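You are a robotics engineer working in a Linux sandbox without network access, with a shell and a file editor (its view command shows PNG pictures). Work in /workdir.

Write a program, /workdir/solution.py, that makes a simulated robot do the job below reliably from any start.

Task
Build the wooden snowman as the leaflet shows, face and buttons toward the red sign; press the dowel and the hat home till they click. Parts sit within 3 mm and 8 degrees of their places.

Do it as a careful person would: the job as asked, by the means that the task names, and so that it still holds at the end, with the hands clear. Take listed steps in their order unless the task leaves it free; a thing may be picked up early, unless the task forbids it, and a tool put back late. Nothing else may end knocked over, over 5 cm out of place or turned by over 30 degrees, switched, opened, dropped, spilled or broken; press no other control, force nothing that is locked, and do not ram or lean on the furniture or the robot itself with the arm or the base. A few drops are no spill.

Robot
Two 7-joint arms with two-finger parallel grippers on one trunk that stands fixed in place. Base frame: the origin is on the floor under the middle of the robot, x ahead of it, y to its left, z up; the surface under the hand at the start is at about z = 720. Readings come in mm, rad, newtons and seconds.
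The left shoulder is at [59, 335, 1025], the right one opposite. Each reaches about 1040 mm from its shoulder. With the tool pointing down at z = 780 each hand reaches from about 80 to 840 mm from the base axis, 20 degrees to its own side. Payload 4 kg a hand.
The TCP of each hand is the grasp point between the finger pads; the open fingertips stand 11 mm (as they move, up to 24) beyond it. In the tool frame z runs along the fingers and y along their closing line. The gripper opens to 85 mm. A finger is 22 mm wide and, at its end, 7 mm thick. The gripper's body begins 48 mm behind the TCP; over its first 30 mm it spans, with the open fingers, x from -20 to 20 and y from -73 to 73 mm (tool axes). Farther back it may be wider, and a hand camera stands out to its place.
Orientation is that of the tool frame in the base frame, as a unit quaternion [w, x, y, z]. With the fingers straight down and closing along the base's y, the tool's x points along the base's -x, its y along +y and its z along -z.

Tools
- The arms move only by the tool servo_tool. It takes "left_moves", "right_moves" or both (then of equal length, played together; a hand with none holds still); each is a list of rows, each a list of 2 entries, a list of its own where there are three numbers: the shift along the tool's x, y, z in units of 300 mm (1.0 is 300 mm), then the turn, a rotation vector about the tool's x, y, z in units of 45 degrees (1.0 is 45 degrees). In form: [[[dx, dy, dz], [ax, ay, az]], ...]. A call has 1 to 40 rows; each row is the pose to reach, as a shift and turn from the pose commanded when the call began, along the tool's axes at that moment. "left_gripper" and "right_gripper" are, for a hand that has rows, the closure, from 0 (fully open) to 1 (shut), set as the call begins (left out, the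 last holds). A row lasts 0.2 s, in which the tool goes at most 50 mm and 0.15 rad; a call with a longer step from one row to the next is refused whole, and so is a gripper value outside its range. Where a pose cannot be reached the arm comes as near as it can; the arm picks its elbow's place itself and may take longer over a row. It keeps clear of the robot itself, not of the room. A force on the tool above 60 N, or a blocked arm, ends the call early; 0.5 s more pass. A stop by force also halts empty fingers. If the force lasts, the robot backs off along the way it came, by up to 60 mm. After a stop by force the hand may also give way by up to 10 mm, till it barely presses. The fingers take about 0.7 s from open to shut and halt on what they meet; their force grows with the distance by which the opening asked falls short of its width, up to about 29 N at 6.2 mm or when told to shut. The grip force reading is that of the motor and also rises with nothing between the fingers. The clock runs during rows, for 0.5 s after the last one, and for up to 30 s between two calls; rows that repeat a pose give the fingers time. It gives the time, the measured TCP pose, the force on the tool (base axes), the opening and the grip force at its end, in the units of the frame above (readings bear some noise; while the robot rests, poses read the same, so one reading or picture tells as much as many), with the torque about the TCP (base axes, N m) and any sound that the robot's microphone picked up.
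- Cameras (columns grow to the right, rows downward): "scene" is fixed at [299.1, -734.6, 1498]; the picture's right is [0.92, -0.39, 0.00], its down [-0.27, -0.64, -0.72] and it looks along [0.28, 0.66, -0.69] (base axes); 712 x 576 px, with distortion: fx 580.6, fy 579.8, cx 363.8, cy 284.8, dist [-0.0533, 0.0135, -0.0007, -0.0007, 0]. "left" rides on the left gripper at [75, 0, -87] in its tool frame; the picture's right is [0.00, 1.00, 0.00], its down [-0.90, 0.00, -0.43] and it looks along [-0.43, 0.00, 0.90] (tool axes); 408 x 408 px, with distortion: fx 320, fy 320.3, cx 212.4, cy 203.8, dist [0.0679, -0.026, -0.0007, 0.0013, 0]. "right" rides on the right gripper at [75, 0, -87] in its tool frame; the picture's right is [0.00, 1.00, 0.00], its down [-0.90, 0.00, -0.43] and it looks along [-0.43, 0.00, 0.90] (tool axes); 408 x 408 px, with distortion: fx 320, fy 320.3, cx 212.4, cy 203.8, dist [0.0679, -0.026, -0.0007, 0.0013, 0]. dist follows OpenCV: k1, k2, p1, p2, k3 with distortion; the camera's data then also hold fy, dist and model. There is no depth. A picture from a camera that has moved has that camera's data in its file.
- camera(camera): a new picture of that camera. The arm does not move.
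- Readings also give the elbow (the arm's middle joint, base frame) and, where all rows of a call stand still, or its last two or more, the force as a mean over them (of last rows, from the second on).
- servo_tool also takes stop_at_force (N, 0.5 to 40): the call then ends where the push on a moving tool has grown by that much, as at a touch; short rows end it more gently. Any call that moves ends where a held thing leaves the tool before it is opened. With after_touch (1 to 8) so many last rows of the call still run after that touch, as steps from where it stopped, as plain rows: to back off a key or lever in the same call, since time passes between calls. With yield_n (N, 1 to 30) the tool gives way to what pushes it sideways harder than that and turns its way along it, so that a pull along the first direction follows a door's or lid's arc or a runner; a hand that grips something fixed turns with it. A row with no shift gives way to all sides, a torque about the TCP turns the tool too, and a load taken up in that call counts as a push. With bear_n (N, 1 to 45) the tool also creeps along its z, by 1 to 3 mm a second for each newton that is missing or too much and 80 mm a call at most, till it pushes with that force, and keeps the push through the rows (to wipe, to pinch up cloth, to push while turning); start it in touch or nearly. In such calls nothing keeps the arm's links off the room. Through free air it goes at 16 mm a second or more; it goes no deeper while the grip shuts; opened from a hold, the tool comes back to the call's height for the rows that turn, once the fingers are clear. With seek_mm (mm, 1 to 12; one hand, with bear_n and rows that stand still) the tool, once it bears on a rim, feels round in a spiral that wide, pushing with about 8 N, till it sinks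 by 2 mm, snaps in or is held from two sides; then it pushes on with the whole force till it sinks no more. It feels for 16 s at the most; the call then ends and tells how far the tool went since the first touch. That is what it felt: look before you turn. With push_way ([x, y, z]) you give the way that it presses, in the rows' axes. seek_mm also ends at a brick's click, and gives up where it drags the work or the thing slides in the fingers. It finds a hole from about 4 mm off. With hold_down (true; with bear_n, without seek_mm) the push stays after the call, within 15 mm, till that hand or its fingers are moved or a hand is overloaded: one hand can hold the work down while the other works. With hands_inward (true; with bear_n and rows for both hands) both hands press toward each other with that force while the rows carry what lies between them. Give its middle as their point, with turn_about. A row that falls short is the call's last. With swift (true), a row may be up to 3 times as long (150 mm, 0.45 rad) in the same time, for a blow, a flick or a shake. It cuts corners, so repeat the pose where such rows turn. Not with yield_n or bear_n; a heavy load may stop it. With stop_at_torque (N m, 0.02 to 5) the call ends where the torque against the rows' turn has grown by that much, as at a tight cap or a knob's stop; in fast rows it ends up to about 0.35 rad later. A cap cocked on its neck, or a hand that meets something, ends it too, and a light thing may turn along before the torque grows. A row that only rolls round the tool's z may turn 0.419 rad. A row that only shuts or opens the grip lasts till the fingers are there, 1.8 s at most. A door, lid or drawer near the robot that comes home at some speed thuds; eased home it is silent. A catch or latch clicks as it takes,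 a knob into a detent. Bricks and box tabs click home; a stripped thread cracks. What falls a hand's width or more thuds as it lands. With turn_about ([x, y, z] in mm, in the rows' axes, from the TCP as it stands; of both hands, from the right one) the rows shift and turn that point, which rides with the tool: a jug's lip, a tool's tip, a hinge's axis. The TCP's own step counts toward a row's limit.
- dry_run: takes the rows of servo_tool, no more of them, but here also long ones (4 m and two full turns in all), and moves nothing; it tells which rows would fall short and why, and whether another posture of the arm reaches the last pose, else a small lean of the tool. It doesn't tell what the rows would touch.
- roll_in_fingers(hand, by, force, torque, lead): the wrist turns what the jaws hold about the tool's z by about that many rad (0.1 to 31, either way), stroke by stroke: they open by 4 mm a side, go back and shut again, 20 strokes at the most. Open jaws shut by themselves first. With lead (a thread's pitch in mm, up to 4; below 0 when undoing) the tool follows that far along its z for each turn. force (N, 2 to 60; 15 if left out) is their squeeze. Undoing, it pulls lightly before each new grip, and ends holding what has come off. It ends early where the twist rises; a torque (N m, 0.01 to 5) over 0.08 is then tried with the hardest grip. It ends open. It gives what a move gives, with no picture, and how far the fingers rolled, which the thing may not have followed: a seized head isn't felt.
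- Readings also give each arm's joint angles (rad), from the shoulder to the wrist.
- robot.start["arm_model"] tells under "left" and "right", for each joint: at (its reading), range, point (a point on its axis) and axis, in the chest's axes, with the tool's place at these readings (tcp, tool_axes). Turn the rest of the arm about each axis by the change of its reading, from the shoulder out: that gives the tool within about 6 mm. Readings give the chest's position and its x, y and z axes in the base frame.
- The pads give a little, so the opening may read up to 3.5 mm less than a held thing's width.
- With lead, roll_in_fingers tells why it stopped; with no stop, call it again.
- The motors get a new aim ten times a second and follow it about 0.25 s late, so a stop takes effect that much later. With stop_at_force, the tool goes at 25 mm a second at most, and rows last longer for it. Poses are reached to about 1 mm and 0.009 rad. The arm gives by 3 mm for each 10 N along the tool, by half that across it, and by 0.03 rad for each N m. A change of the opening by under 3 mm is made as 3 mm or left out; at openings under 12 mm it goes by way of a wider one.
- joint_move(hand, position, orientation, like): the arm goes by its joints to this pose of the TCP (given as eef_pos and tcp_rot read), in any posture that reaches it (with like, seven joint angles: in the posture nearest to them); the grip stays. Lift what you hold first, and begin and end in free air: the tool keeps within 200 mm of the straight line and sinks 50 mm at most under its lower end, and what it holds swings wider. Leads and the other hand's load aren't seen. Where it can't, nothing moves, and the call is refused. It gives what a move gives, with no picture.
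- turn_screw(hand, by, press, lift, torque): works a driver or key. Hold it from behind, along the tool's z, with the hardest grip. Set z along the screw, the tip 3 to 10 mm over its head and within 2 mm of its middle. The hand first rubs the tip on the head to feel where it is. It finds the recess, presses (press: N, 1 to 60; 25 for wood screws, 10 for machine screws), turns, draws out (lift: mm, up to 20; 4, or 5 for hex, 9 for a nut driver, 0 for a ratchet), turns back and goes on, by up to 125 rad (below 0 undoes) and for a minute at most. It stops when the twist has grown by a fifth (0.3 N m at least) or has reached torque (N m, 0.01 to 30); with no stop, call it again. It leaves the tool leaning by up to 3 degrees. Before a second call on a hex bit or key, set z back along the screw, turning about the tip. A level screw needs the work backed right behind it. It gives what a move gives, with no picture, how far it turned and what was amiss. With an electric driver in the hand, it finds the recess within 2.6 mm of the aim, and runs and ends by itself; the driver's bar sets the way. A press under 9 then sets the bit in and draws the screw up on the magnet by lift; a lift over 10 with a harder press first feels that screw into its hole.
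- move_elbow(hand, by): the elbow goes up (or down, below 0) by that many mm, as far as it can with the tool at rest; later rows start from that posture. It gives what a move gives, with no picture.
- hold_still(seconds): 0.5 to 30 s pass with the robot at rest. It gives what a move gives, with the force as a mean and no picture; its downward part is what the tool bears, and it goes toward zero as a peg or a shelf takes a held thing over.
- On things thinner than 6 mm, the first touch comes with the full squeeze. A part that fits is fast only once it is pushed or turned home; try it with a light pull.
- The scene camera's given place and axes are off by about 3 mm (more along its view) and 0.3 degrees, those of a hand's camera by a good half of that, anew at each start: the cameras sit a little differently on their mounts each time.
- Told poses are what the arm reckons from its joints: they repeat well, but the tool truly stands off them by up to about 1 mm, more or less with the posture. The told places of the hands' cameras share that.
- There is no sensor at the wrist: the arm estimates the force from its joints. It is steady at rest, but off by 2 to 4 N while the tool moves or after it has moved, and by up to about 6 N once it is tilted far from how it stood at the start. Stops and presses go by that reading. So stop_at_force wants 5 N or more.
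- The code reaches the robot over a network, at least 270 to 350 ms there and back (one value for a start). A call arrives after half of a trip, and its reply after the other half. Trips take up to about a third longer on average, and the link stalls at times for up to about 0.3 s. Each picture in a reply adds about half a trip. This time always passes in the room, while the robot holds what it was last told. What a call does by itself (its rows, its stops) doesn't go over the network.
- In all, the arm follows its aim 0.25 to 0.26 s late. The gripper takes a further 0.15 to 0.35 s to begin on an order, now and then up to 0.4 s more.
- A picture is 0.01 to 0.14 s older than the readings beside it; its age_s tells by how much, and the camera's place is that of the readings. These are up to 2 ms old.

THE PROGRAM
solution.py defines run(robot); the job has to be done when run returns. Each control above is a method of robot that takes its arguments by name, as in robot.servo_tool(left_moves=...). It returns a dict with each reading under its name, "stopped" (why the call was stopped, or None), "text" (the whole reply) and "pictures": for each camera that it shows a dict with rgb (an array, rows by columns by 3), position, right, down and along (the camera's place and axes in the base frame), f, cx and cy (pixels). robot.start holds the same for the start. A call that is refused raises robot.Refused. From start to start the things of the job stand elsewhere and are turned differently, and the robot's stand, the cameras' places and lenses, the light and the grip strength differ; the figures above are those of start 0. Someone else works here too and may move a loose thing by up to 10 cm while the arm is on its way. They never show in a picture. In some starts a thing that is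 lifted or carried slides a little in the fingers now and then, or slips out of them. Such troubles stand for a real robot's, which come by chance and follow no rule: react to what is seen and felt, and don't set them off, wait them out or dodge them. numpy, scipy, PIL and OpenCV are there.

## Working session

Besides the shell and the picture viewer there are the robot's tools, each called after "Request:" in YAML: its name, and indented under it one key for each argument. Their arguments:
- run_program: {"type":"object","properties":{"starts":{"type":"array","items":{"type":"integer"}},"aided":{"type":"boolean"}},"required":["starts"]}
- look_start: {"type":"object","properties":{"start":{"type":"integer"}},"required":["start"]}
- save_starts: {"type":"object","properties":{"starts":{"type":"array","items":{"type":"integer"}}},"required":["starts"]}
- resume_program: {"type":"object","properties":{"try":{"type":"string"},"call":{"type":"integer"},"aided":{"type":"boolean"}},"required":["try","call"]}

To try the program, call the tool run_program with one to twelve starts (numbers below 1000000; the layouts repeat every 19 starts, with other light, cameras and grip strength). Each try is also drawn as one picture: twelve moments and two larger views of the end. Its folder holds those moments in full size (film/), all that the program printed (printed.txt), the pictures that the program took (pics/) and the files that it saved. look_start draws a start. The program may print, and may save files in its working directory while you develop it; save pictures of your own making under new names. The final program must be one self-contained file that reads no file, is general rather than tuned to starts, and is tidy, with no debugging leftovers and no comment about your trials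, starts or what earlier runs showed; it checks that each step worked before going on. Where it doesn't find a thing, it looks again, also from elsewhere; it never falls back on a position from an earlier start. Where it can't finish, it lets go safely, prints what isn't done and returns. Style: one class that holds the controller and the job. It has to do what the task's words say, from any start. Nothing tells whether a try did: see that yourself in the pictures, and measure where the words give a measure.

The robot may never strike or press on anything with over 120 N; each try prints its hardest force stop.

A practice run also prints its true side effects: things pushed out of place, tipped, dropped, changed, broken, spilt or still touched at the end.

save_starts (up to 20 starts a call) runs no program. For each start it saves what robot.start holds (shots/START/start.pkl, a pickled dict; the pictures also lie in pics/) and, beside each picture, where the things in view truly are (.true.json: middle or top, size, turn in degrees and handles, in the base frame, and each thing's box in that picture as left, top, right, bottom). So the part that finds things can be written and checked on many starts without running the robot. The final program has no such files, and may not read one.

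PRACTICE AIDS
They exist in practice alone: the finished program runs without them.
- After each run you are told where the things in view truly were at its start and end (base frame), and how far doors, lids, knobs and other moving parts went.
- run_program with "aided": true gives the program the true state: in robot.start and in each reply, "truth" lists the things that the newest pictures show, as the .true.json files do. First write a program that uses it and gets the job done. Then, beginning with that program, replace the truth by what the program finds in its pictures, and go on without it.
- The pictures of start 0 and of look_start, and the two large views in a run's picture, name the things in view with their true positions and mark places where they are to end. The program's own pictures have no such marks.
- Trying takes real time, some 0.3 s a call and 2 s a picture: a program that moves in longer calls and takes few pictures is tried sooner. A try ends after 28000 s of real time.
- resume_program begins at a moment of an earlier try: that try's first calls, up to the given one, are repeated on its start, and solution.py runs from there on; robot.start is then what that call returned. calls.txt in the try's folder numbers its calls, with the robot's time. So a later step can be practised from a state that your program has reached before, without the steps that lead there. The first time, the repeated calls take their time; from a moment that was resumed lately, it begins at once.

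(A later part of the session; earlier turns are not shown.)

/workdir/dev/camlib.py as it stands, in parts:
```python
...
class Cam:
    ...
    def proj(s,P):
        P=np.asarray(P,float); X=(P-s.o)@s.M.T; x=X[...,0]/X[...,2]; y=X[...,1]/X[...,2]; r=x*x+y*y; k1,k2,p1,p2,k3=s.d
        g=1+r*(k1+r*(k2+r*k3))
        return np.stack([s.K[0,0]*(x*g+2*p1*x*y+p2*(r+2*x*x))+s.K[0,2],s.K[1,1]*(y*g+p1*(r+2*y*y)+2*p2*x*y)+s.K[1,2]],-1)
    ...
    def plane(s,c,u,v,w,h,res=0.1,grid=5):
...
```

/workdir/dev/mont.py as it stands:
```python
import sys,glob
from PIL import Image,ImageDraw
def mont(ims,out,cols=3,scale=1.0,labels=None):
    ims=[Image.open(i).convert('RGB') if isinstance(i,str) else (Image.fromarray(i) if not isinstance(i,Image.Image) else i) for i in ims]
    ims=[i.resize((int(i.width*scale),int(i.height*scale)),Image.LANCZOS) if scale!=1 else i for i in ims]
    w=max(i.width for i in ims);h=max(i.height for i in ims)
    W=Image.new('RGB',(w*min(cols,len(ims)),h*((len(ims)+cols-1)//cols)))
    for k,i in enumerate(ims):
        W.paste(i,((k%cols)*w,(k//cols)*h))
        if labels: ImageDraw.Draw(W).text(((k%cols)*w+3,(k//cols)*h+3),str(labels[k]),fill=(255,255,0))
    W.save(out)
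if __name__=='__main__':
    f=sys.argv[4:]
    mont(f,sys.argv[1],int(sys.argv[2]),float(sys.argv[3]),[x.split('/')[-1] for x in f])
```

View /workdir/v/a.png

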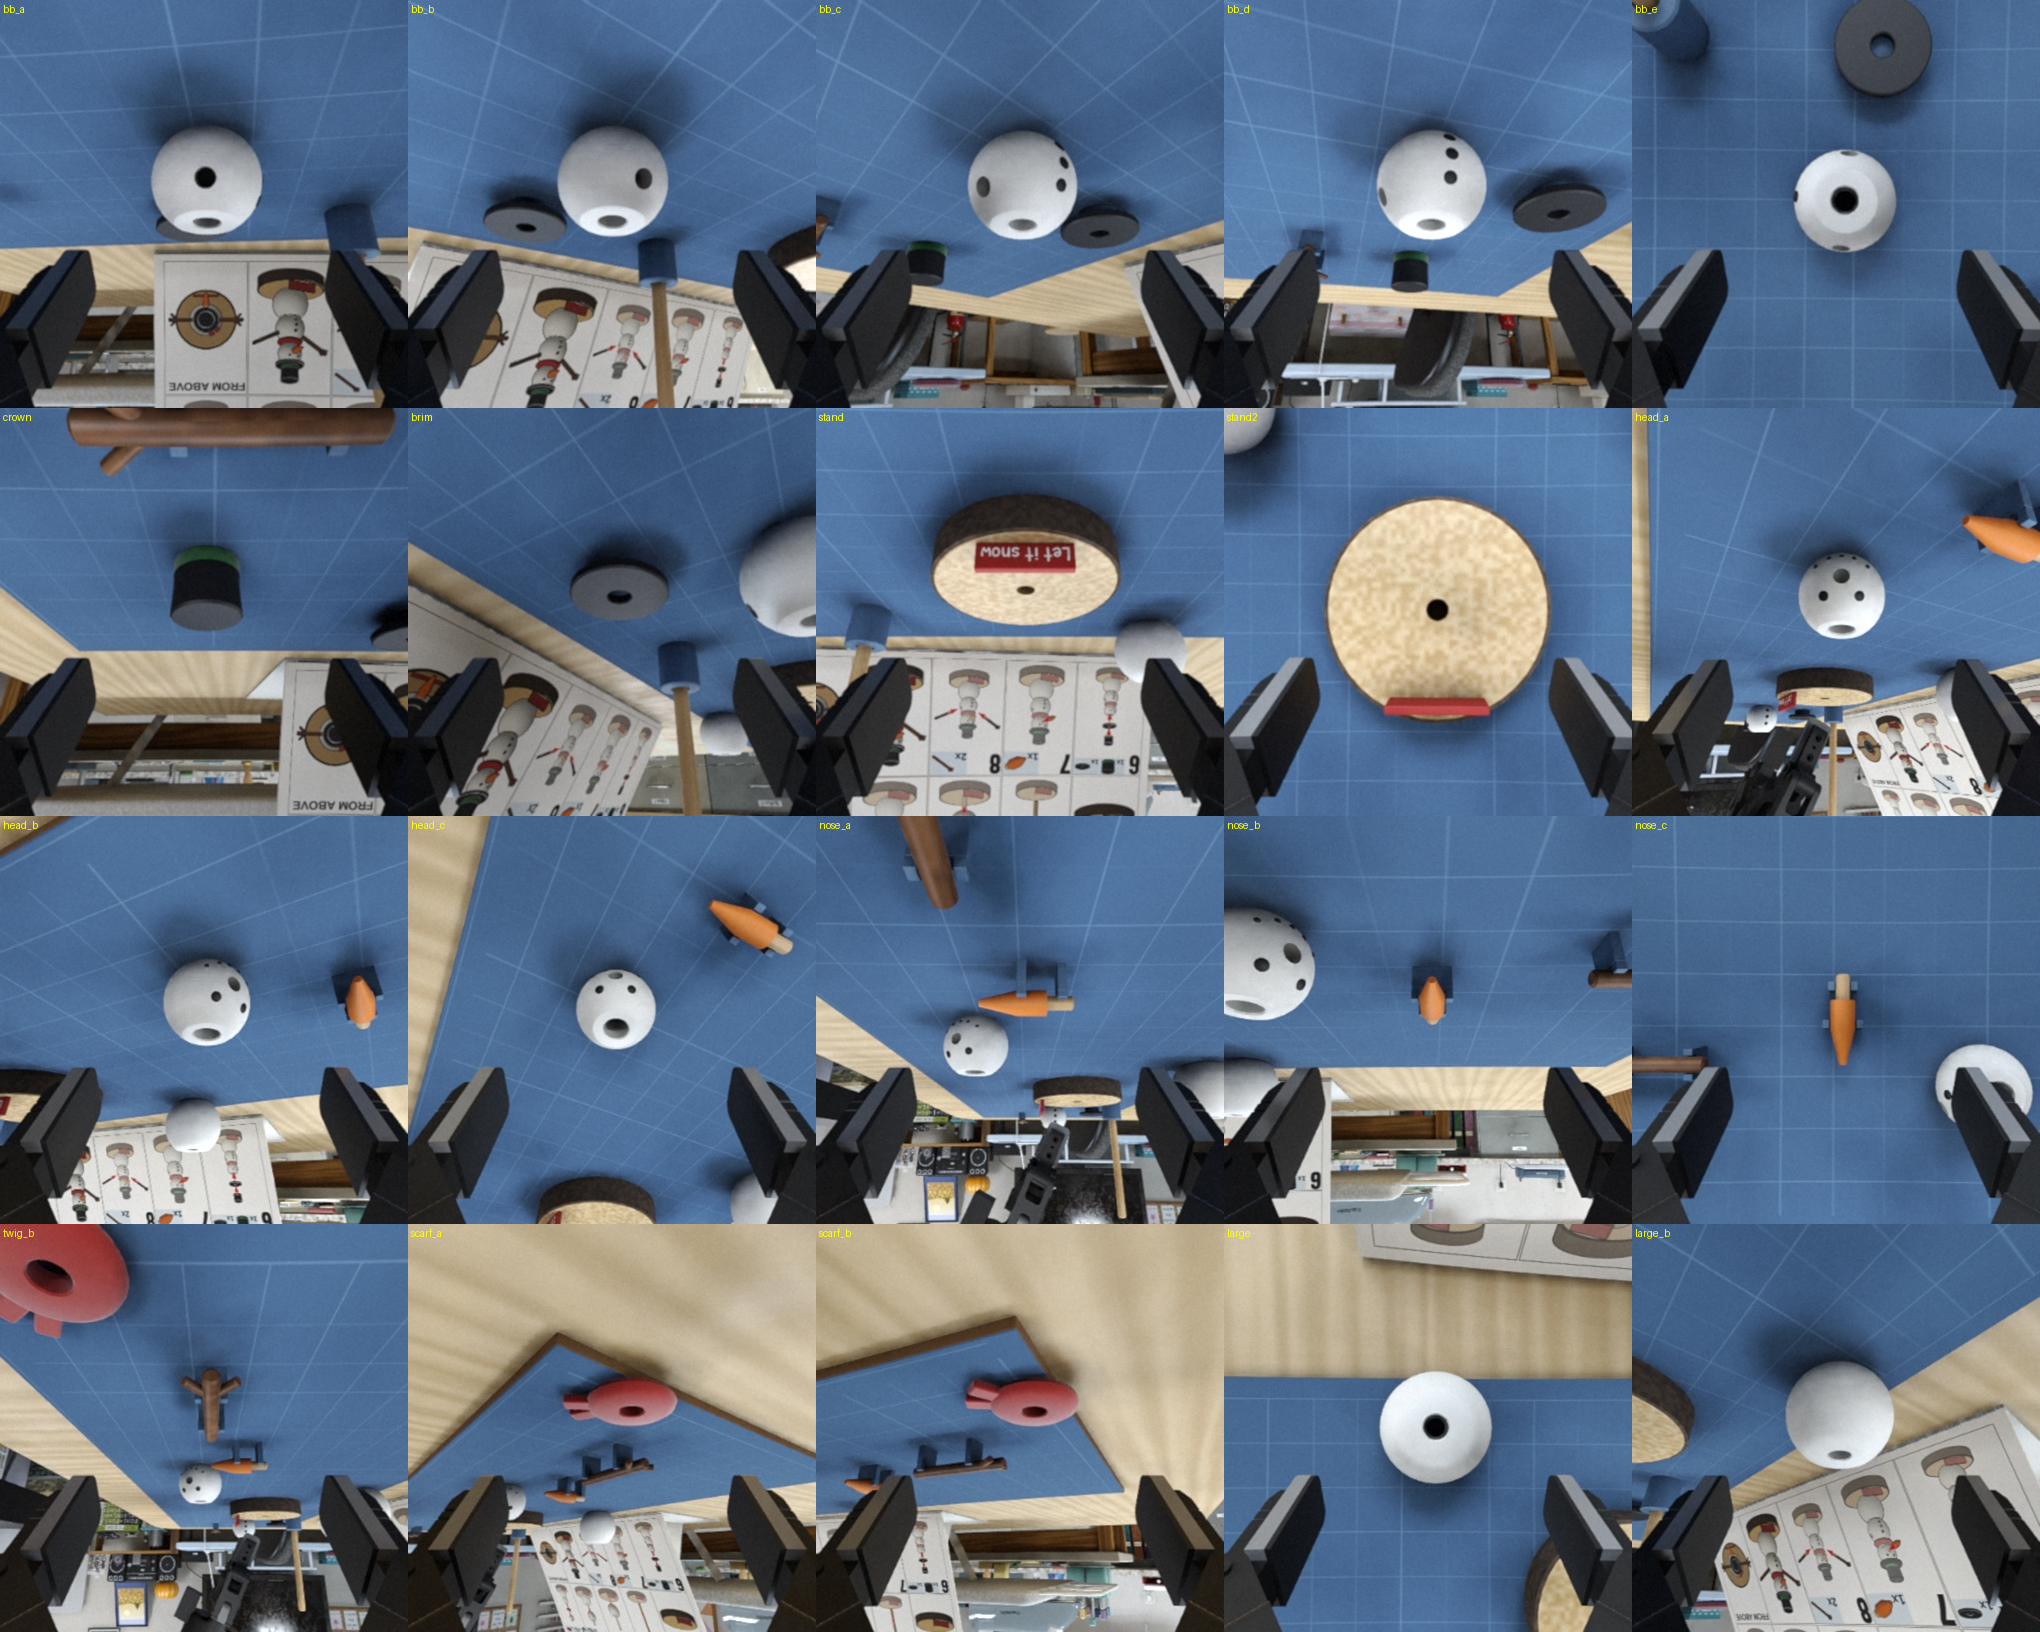

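```bash
cd /workdir; python3 - <<'EOF'
import pickle,sys,numpy as np,cv2
sys.path.insert(0,'dev')
from mont import mont
from camlib import Cam
from scipy.optimize import least_squares
L={t:Cam(r['pictures'][c]) for t,c,r in pickle.load(open('runs/007_start0/log.pkl','rb'))}
X,Y,Z=np.eye(3)
def fit(cam,c,R):
    c=np.array(c,float); g=cv2.GaussianBlur(cam.rgb[...,0].astype(np.float32),(0,0),0.6)
    def limb(c,R):
        d=c-cam.o; D=np.linalg.norm(d); d/=D; u=np.cross(d,[1,0.3,0]);u/=np.linalg.norm(u);v=np.cross(d,u)
        a=np.linspace(0,2*np.pi,90,endpoint=False); n=np.cos(a)[:,None]*u+np.sin(a)[:,None]*v
        return c+R*(n*np.sqrt(1-(R/D)**2)-d*R/D)
    for L_ in(8,3,2):
        P=limb(c,R); uv=cam.proj(P); n=uv-uv.mean(0); n/=np.linalg.norm(n,axis=1)[:,None]
        s=np.arange(-L_,L_+.01,0.1); S=(uv[:,None]+s[None,:,None]*n[:,None]).astype(np.float32)
        pr=cv2.remap(g,S[...,0],S[...,1],cv2.INTER_CUBIC); k=np.argmax(pr[:,:-10]-pr[:,10:],1); e=uv+(s[k+5])[:,None]*n
        f=least_squares(lambda x:((cam.proj(limb(x,R))-e)*n).sum(1),c,loss='cauchy',f_scale=0.3); c=f.x
    return c
def unwrap(cam,c,R,front,az0):
    az=np.radians(np.arange(-45,45,0.2)+az0+front); el=np.radians(np.arange(70,-50,-0.2))
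    P=c+R*np.stack([np.cos(el)[:,None]*np.cos(az),np.cos(el)[:,None]*np.sin(az),np.sin(el)[:,None]+0*az],-1)
    uv=cam.proj(P).astype(np.float32); im=cv2.remap(cam.rgb,uv[...,0],uv[...,1],cv2.INTER_CUBIC)
    for i in range(0,600,50):
        for j in range(25,450,50): im[i:i+2,j:j+2]=(0,255,0) if (i!=350 and j!=225) else (255,0,255)
    return im
ims=[]
for t,c,R,fr,a0 in[('bb_a',[582,-268,745],23,85,90),('bb_b',[582,-268,745],23,85,90),('bb_d',[582,-268,745],23,85,0),('head_a',[505,144,742],19,118,0)]:
    cc=fit(L[t],c,R); print(t,cc); ims.append(unwrap(L[t],cc,R,fr,a0))
mont(ims,'v/a.png',4,1)
ims=[L['nose_a'].plane([535,205-7,742],X,-Z,60,40),L['nose_a'].plane([535,205+7.5,742],X,-Z,60,40),L['nose_b'].plane([535-4.5,205,742],Y,-Z,60,40),
L['twig_b'].plane([515,297+12,742],X,-Z,60,40),L['scarf_a'].plane([468,360,730],[0.766,0.643,0],-Z,60,40),L['crown'].plane([599,-403,739],Y,-Z,60,40)]
mont(ims,'v/b.png',3,1)
EOF
```

```text
bb_a [ 578.50594767 -270.01353572  743.91994705]
bb_b [ 579.71331343 -271.70889691  744.30001521]
bb_d [ 579.86606692 -265.81834684  744.74541166]
head_a [504.85893191 141.59781059 740.84463136]
```

View /workdir/v/a.png

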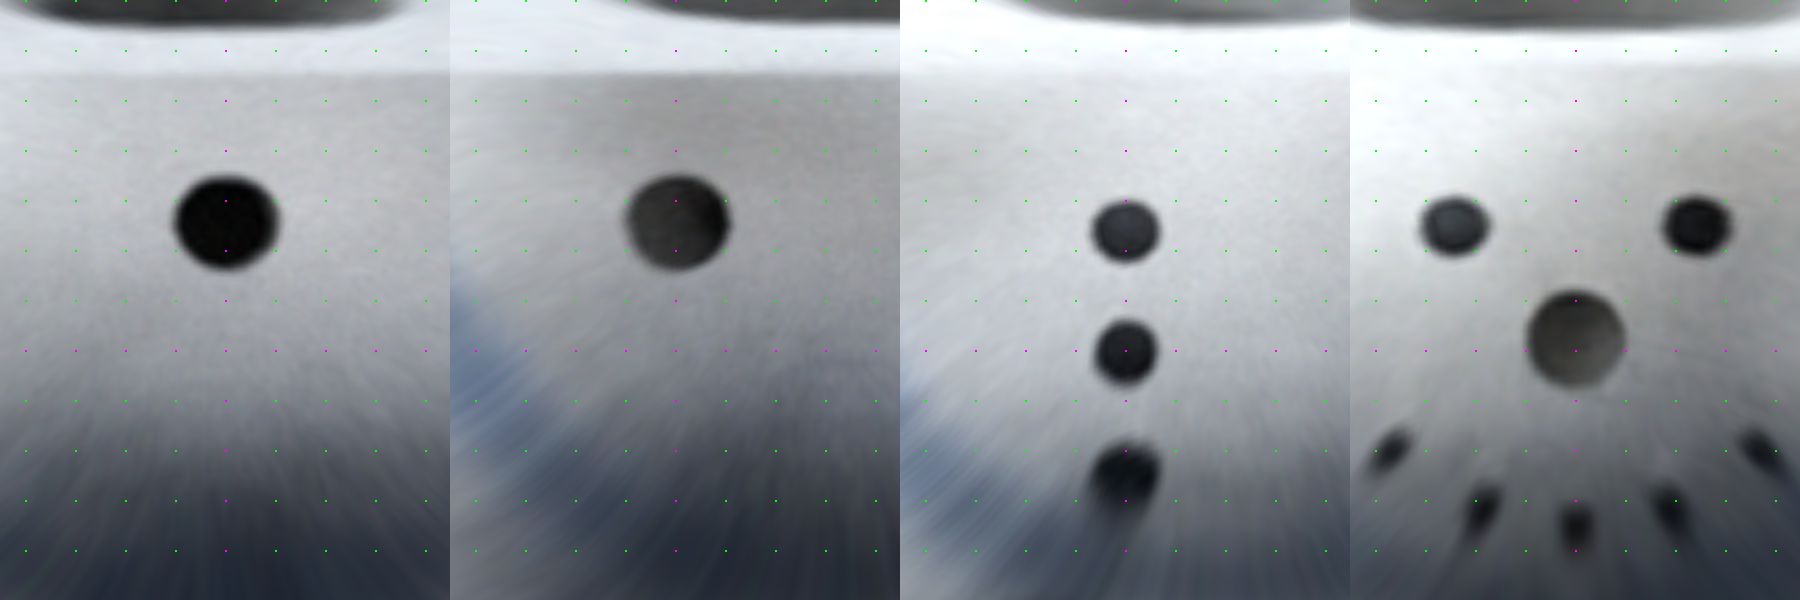

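View /workdir/v/b.png

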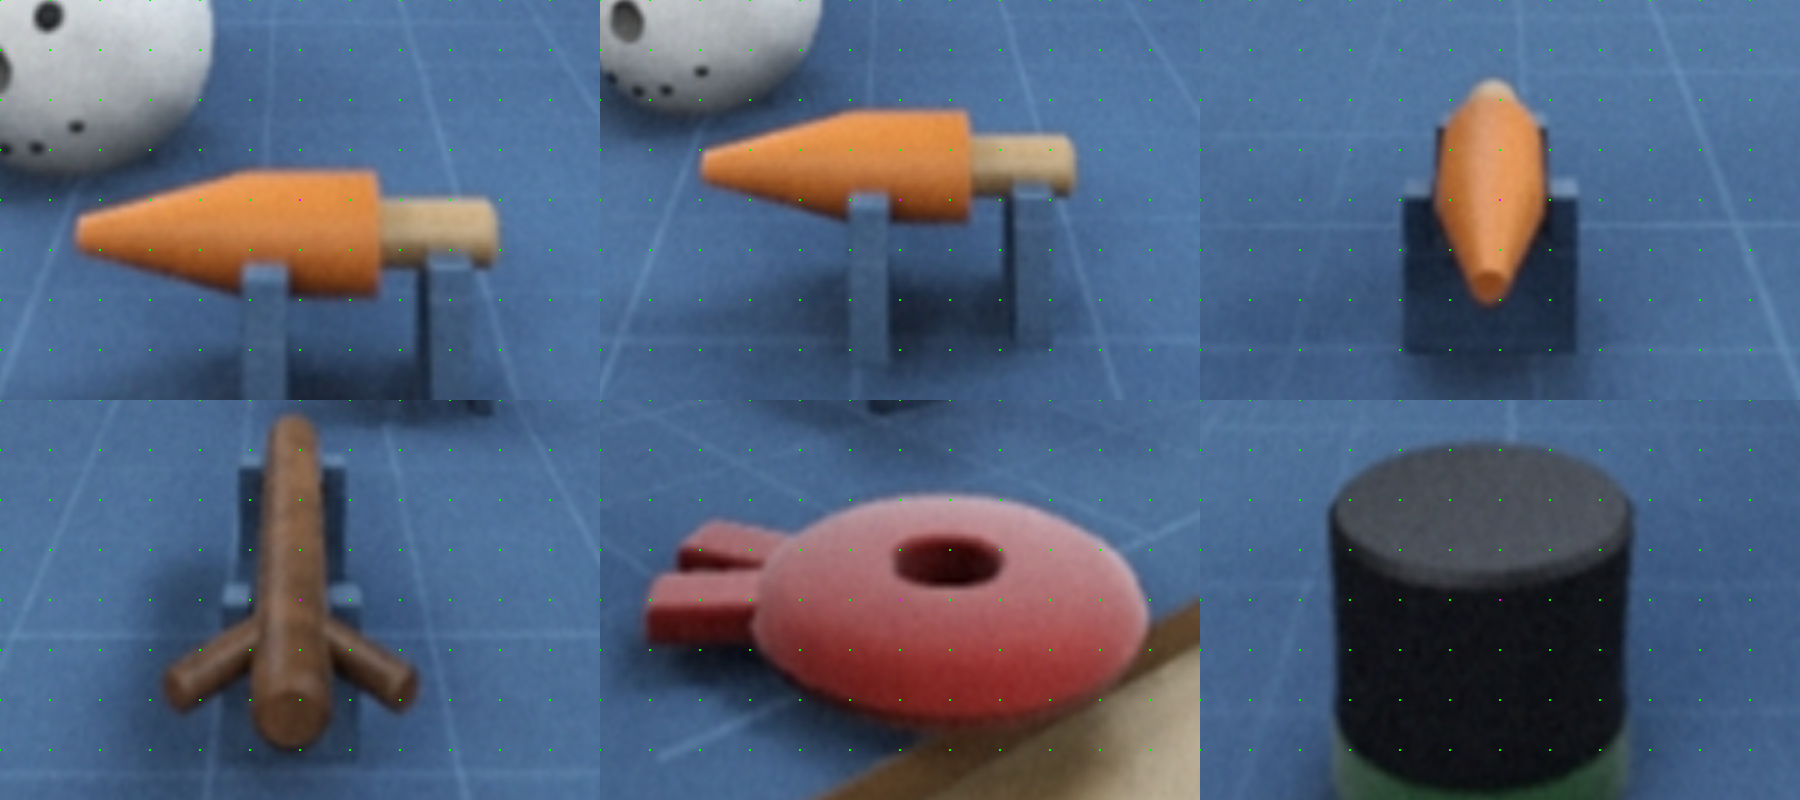

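```bash
cd /workdir && ls && ls dev runs && cat dev/base.py dev/base2.py dev/camlib.py dev/show.py dev/mont.py
```

```text
dev
pics
runs
shots
solution.py
start0
v
dev:
base.py
base2.py
camlib.py
e1.py
e2.py
e3.py
e4.py
e5.py
e6.py
mont.py
show.py

runs:
002_start0
003_start0
004_start0
005_start0
006_start0
007_start0
import numpy as np, pickle, os, math
from scipy.spatial.transform import Rotation as Rot
def q2R(q): return Rot.from_quat([q[1],q[2],q[3],q[0]]).as_matrix()
def R2q(R):
    q=Rot.from_matrix(R).as_quat(); return [float(q[3]),float(q[0]),float(q[1]),float(q[2])]
DOWN=np.diag([-1.,1,-1])
def rx(d): return Rot.from_euler('x',d,degrees=True).as_matrix()
def ry(d): return Rot.from_euler('y',d,degrees=True).as_matrix()
def rz(d): return Rot.from_euler('z',d,degrees=True).as_matrix()
class Base:
    def __init__(s,robot):
        s.r=robot; s.last=robot.start; s.log=[]; s.moves=[]
        s.cmd={h:s.pose(h) for h in('left','right')}
    def pose(s,h): return np.array(s.last[h+'_eef_pos'],float),q2R(s.last[h+'_tcp_rot'])
    def take(s,r):
        s.last={**s.last,**r}; return r
    def move(s,h,p,R=None,grip=None,step=40,ang=0.13,hold=0,quiet=False,**kw):
        p=np.array(p,float)
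        p0,R0=s.cmd[h]
        if R is None: R=R0
        d=p-p0; rv=Rot.from_matrix(R0.T@R).as_rotvec()
        n=max(1,math.ceil(np.linalg.norm(d)/step),math.ceil(np.linalg.norm(rv)/ang))
        if n+hold>40:
            s.move(h,p0+d/2,R0@Rot.from_rotvec(rv/2).as_matrix(),grip,step,ang,0,quiet,**kw)
            return s.move(h,p,R,grip,step,ang,hold,quiet,**kw)
        rows=[[list(map(float,R0.T@d*k/n/300)),list(map(float,rv*k/n/(math.pi/4)))] for k in range(1,n+1)]
        rows+=[rows[-1]]*hold
        a={h+'_moves':rows,**kw}
        if grip is not None: a[h+'_gripper']=float(grip)
        r=s.take(s.r.servo_tool(**a))
        s.cmd[h]=(p,R)
        pm,Rm=s.pose(h)
        e=Rot.from_matrix(Rm@R.T).as_rotvec(degrees=True)
        if r['stopped'] and 'line' in r['stopped']: s.cmd[h]=(p0+d*np.clip((pm-p0)@d/(d@d+1e-9),0,1),R)
        elif r['stopped'] or any(k in kw for k in('bear_n','yield_n')) or 'short' in r['text'] or (np.linalg.norm(pm-p)>2.5 and np.linalg.norm(r[h+'_ft_force'])<4): s.cmd[h]=(pm,Rm)
        extra=[l for l in r['text'].split('\n') if not l.startswith(('left','right','chest','clock','stopped'))]
        if extra: print('   TEXT',extra)
        s.moves.append((h,p,R,{k:v for k,v in r.items() if k!='pictures'}))
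        if not quiet: print(h,'t',r['clock'],'to',p.round(1),'err',(pm-p).round(1),e.round(2),'F',r[h+'_ft_force'],'w',r[h+'_gripper_width'],r[h+'_finger_force'],'T',r[h+'_ft_torque'],(r['stopped'] or '')[:90])
        return r
    def snap(s,cam,tag):
        r=s.take(s.r.camera(camera=cam))
        s.log.append((tag,cam,{**s.last}))
        return r['pictures'][cam]
    def truth(s,*names):
        for t in s.last['truth']:
            if any(n in t['name'] for n in names): print('   TRUTH',t['name'],t['centre'],t['yaw'],t['tilt'],t['foot_top_z'])
    def save(s,name='log.pkl'): pickle.dump(s.log,open(name,'wb')); pickle.dump(s.moves,open('moves.pkl','wb'))
def look_at(target,R,dist):
    """TCP position so that the camera of a tool with axes R has target at dist on its axis"""
    return np.array(target,float)-R@(np.array([75,0,-87.])+dist*np.array([-0.43,0,0.903]))
class Kin:
    def __init__(s,m,chest):
        s.q0=np.array(m['at']); s.lim=np.array(m['range']); s.pt=np.array(m['point'])+chest
        s.ax=np.array(m['axis']); s.ax/=np.linalg.norm(s.ax,axis=1)[:,None]
        s.tcp=np.array(m['tcp'])+chest; s.R=Rot.from_matrix(np.array(m['tool_axes']).T).as_matrix()
        s.K=[np.array([[0,-a[2],a[1]],[a[2],0,-a[0]],[-a[1],a[0],0]]) for a in s.ax]; s.K2=[k@k for k in s.K]
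    def fk(s,q):
        R=np.eye(3); t=np.zeros(3); P=np.empty((7,3)); A=np.empty((7,3))
        for i,d in enumerate(q-s.q0):
            P[i]=R@s.pt[i]+t; A[i]=R@s.ax[i]
            R=R@(np.eye(3)+math.sin(d)*s.K[i]+(1-math.cos(d))*s.K2[i]); t=P[i]-R@s.pt[i]
        return R@s.tcp+t,R@s.R,P,A
    def ik(s,p,R,q,home=None,it=60,pull=0.1):
        q=np.array(q,float)
        for k in range(it):
            t,M,P,A=s.fk(q)
            e=np.r_[(p-t)/300,Rot.from_matrix(R@M.T).as_rotvec()]
            J=np.vstack([np.cross(A,t-P).T/300,A.T])
            Ji=J.T@np.linalg.inv(J@J.T+1e-4*np.eye(6))
            d=Ji@e
            if home is not None and k<it-8: d+=(np.eye(7)-Ji@J)@((home-q)*[1,1,1,1,1,1,0])*pull
            d*=min(1,0.3/max(1e-9,abs(d).max()))
            q=np.clip(q+d,s.lim[:,0],s.lim[:,1])
            if abs(d).max()<1e-4: break
        return q,np.linalg.norm(e)
def tool(az,tilt,roll=0):
    """fingers point along azimuth az, tilt degrees from straight down; roll 0: camera under/behind, 180: camera on top"""
    return rz(az)@ry(-tilt)@DOWN@rz(roll)
HOME={'left':np.array([-0.27,0.52,-0.87,1.46,0.4,1.34,0]),'right':np.array([0.1,0.58,-0.5,1.37,0.3,1.3,0])}
class B2(Base):
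    def __init__(s,robot):
        super().__init__(robot)
        s.kin={h:Kin(robot.start['arm_model'][h],np.array(robot.start['chest position'])) for h in('left','right')} if 'arm_model' in robot.start else None
    def q(s,h): return np.array(s.last[h+'_joint angles'])
    def solve(s,h,p,R):
        best=None
        for q7 in(2.3,0.8,-0.8,-2.3):
            q0=HOME[h].copy(); q0[6]=q7
            q,e=s.kin[h].ik(np.array(p,float),R,q0,HOME[h])
            m=np.minimum(q-s.kin[h].lim[:,0],s.kin[h].lim[:,1]-q).min()
            c=np.abs(q-HOME[h])[:6].sum()
            if e<2e-3 and m>0.02 and(best is None or c<best[0]): best=(c,q)
        return None if best is None else best[1]
    def goto(s,h,p,R,safe=960,grip=None):
        p=np.array(p,float); p0,R0=s.cmd[h]
        q=s.solve(h,p,R)
        if q is None: print('unreachable',h,p); return False
        if p0[2]<safe: s.move(h,[p0[0],p0[1],safe],quiet=True)
        top=np.array([p[0],p[1],max(p[2],safe)])
        q,e=s.kin[h].ik(top,R,q)
        try: s.take(s.r.joint_move(hand=h,position=list(map(float,top)),orientation=R2q(R),like=list(map(float,q))))
        except s.r.Refused as e: print('refused',e); return False
        s.cmd[h]=(top,R)
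        print('joint_move',s.last['clock'],(s.q(h)-q).round(2),(s.pose(h)[0]-top).round(1))
        s.move(h,p,R,grip=grip)
        return True
import numpy as np, cv2
class Cam:
    def __init__(s,p):
        s.rgb=p['rgb']; s.o=np.array(p['position'],float)
        M=np.array([p['right'],p['down'],p['along']],float); u,_,v=np.linalg.svd(M); s.M=u@v
        s.K=np.array([[p['f'],0,p['cx']],[0,p['fy'],p['cy']],[0,0,1.]]); s.d=np.array(p['dist'],float)
    def proj(s,P):
        P=np.asarray(P,float); X=(P-s.o)@s.M.T; x=X[...,0]/X[...,2]; y=X[...,1]/X[...,2]; r=x*x+y*y; k1,k2,p1,p2,k3=s.d
        g=1+r*(k1+r*(k2+r*k3))
        return np.stack([s.K[0,0]*(x*g+2*p1*x*y+p2*(r+2*x*x))+s.K[0,2],s.K[1,1]*(y*g+p1*(r+2*y*y)+2*p2*x*y)+s.K[1,2]],-1)
    def ray(s,uv):
        uv=np.asarray(uv,float); x=cv2.undistortPoints(uv.reshape(-1,1,2),s.K,s.d).reshape(-1,2)
        d=np.c_[x,np.ones(len(x))]@s.M; d/=np.linalg.norm(d,axis=1)[:,None]; return d.reshape(uv.shape[:-1]+(3,))
    def plane(s,c,u,v,w,h,res=0.1,grid=5):
        c,u,v=[np.array(a,float) for a in(c,u,v)]
        a=np.arange(-w/2,w/2,res); b=np.arange(-h/2,h/2,res)
        P=c+a[None,:,None]*u+b[:,None,None]*v; uv=s.proj(P).astype(np.float32)
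        im=cv2.remap(s.rgb,uv[...,0],uv[...,1],cv2.INTER_CUBIC)
        if grid:
            im=im.copy()
            for x in np.arange(-(w/2//grid)*grid,w/2,grid):
                for y in np.arange(-(h/2//grid)*grid,h/2,grid):
                    i,j=int(round((y+h/2)/res)),int(round((x+w/2)/res)); im[max(0,i-1):i+1,max(0,j-1):j+1]=(0,255,0) if x or y else (255,0,255)
        return im
import pickle,sys,glob,re
sys.path.insert(0,'/workdir/dev')
from mont import mont
run=sorted(glob.glob('/workdir/runs/*'))[-1] if sys.argv[1]=='-' else glob.glob(f'/workdir/runs/{sys.argv[1]}*')[0]
L=pickle.load(open(run+'/log.pkl','rb'))
cols=int(sys.argv[2]); sc=float(sys.argv[3])
if len(sys.argv)>4: L=[l for l in L if re.search(sys.argv[4],l[0])]
mont([r['pictures'][c]['rgb'] for t,c,r in L],'/workdir/v/a.png',cols,sc,[t for t,c,r in L])
import sys,glob
from PIL import Image,ImageDraw
def mont(ims,out,cols=3,scale=1.0,labels=None):
    ims=[Image.open(i).convert('RGB') if isinstance(i,str) else (Image.fromarray(i) if not isinstance(i,Image.Image) else i) for i in ims]
    ims=[i.resize((int(i.width*scale),int(i.height*scale)),Image.LANCZOS) if scale!=1 else i for i in ims]
    w=max(i.width for i in ims);h=max(i.height for i in ims)
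    W=Image.new('RGB',(w*min(cols,len(ims)),h*((len(ims)+cols-1)//cols)))
    for k,i in enumerate(ims):
        W.paste(i,((k%cols)*w,(k//cols)*h))
        if labels: ImageDraw.Draw(W).text(((k%cols)*w+3,(k//cols)*h+3),str(labels[k]),fill=(255,255,0))
    W.save(out)
if __name__=='__main__':
    f=sys.argv[4:]
    mont(f,sys.argv[1],int(sys.argv[2]),float(sys.argv[3]),[x.split('/')[-1] for x in f])
```

View /workdir/start0/pics/000_scene.png

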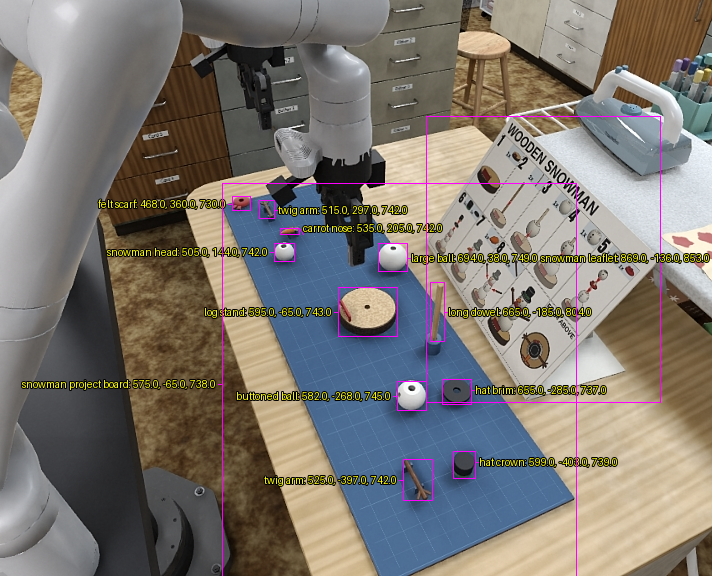

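```bash
cd /workdir && python -c "
import pickle,glob
for r in sorted(glob.glob('runs/*')):
    try:
        L=pickle.load(open(r+'/log.pkl','rb')); print(r,[t for t,c,x in L])
    except Exception as e: print(r,e)
"; ls runs/007_start0 v; python -c "
import json
t=json.load(open('/workdir/shots/0/pics/000_scene.true.json'))
for x in (t if isinstance(t,list) else t.get('things',t)): print(x)
"; python dev/show.py 007 5 0.75
```

```text
runs/002_start0 ['leaf0', 'leaf1', 'leaf2', 'leaf3', 'leaf4']
runs/003_start0 ['stand', 'stand2', 'bb', 'bb2', 'bb3', 'bb4', 'brim', 'crown', 'twig', 'twig2', 'dowel', 'head', 'head2', 'head3', 'head4', 'nose', 'nose2', 'scarf', 'scarf2', 'ltwig', 'large']
runs/004_start0 ['side0', 'side0.5', 'side1', 'front1', 'own1', 'front0.75', 'own0.75', 'front0.5', 'own0.5', 'front0.25', 'own0.25', 'front0', 'own0', 'sc']
runs/005_start0 ['above', 'around', 'held', 'hover', 'in', 'pressed', 'after']
runs/006_start0 ['pressed', 'after', 'bent', 'after2']
runs/007_start0 ['bb_a', 'bb_b', 'bb_c', 'bb_d', 'bb_e', 'crown', 'brim', 'stand', 'stand2', 'head_a', 'head_b', 'head_c', 'nose_a', 'nose_b', 'nose_c', 'twig_b', 'scarf_a', 'scarf_b', 'large', 'large_b']
runs/007_start0:
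calls.txt
film
film.png
log.pkl
moves.pkl
pics
printed.txt
solution.py

v:
a.png
b.png
leaf0.png
sc0.png
sc12.png
sc18.png
sc6.png
{'name': 'large ball', 'centre': [694.0, 38.0, 749.0], 'size': [56.0, 56.0, 46.0], 'yaw': -54.0, 'tilt': 0, 'foot_top_z': [726.0, 772.0], 'box': [378, 243, 407, 271]}
{'name': 'buttoned ball', 'centre': [582.0, -268.0, 745.0], 'size': [46.0, 46.0, 38.0], 'yaw': 175.0, 'tilt': 0, 'foot_top_z': [726.0, 764.0], 'box': [397, 381, 426, 410]}
{'name': 'felt scarf', 'centre': [468.0, 360.0, 730.0], 'size': [45.0, 49.0, 8.0], 'yaw': 104.0, 'tilt': 0, 'foot_top_z': [726.0, 734.0], 'box': [232, 196, 250, 210]}
{'name': 'snowman head', 'centre': [505.0, 144.0, 742.0], 'size': [38.0, 38.0, 32.0], 'yaw': -152.0, 'tilt': 0, 'foot_top_z': [726.0, 758.0], 'box': [274, 243, 294, 261]}
{'name': 'hat brim', 'centre': [655.0, -285.0, 737.0], 'size': [46.0, 46.0, 5.0], 'yaw': -90.0, 'tilt': 0, 'foot_top_z': [735.0, 740.0], 'box': [442, 379, 471, 404]}
{'name': 'carrot nose', 'centre': [535.0, 205.0, 742.0], 'size': [40.0, 11.0, 11.0], 'yaw': 180.0, 'tilt': 0, 'foot_top_z': [737.0, 747.0], 'box': [280, 228, 299, 234]}
{'name': 'twig arm', 'centre': [515.0, 297.0, 742.0], 'size': [64.0, 23.0, 7.0], 'yaw': 90.0, 'tilt': 0, 'foot_top_z': [739.0, 745.0], 'box': [259, 200, 274, 218]}
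{'name': 'twig arm', 'centre': [525.0, -397.0, 742.0], 'size': [64.0, 23.0, 7.0], 'yaw': -90.0, 'tilt': 0, 'foot_top_z': [739.0, 745.0], 'box': [403, 459, 432, 500]}
{'name': 'long dowel', 'centre': [665.0, -185.0, 804.0], 'size': [10.0, 10.0, 156.0], 'yaw': 180.0, 'tilt': 0, 'foot_top_z': [726.0, 881.0], 'box': [430, 282, 444, 341]}
{'name': 'hat crown', 'centre': [599.0, -403.0, 739.0], 'size': [30.0, 30.0, 26.0], 'yaw': -66.0, 'tilt': 0, 'foot_top_z': [726.0, 752.0], 'box': [453, 451, 475, 478]}
{'name': 'log stand', 'centre': [595.0, -65.0, 743.0], 'size': [104.0, 104.0, 34.0], 'yaw': -90.0, 'tilt': 0, 'foot_top_z': [726.0, 760.0], 'box': [338, 287, 397, 336]}
{'name': 'snowman project board', 'centre': [575.0, -65.0, 738.0], 'size': [880.0, 295.0, 36.0], 'yaw': -90.0, 'tilt': 0, 'foot_top_z': [720.0, 756.0], 'box': [222, 183, 576, 583]}
{'name': 'snowman leaflet', 'centre': [869.0, -136.0, 853.0], 'size': [420.0, 193.0, 265.0], 'yaw': -95.0, 'tilt': 0, 'foot_top_z': [720.0, 985.0], 'box': [426, 116, 660, 402]}
```

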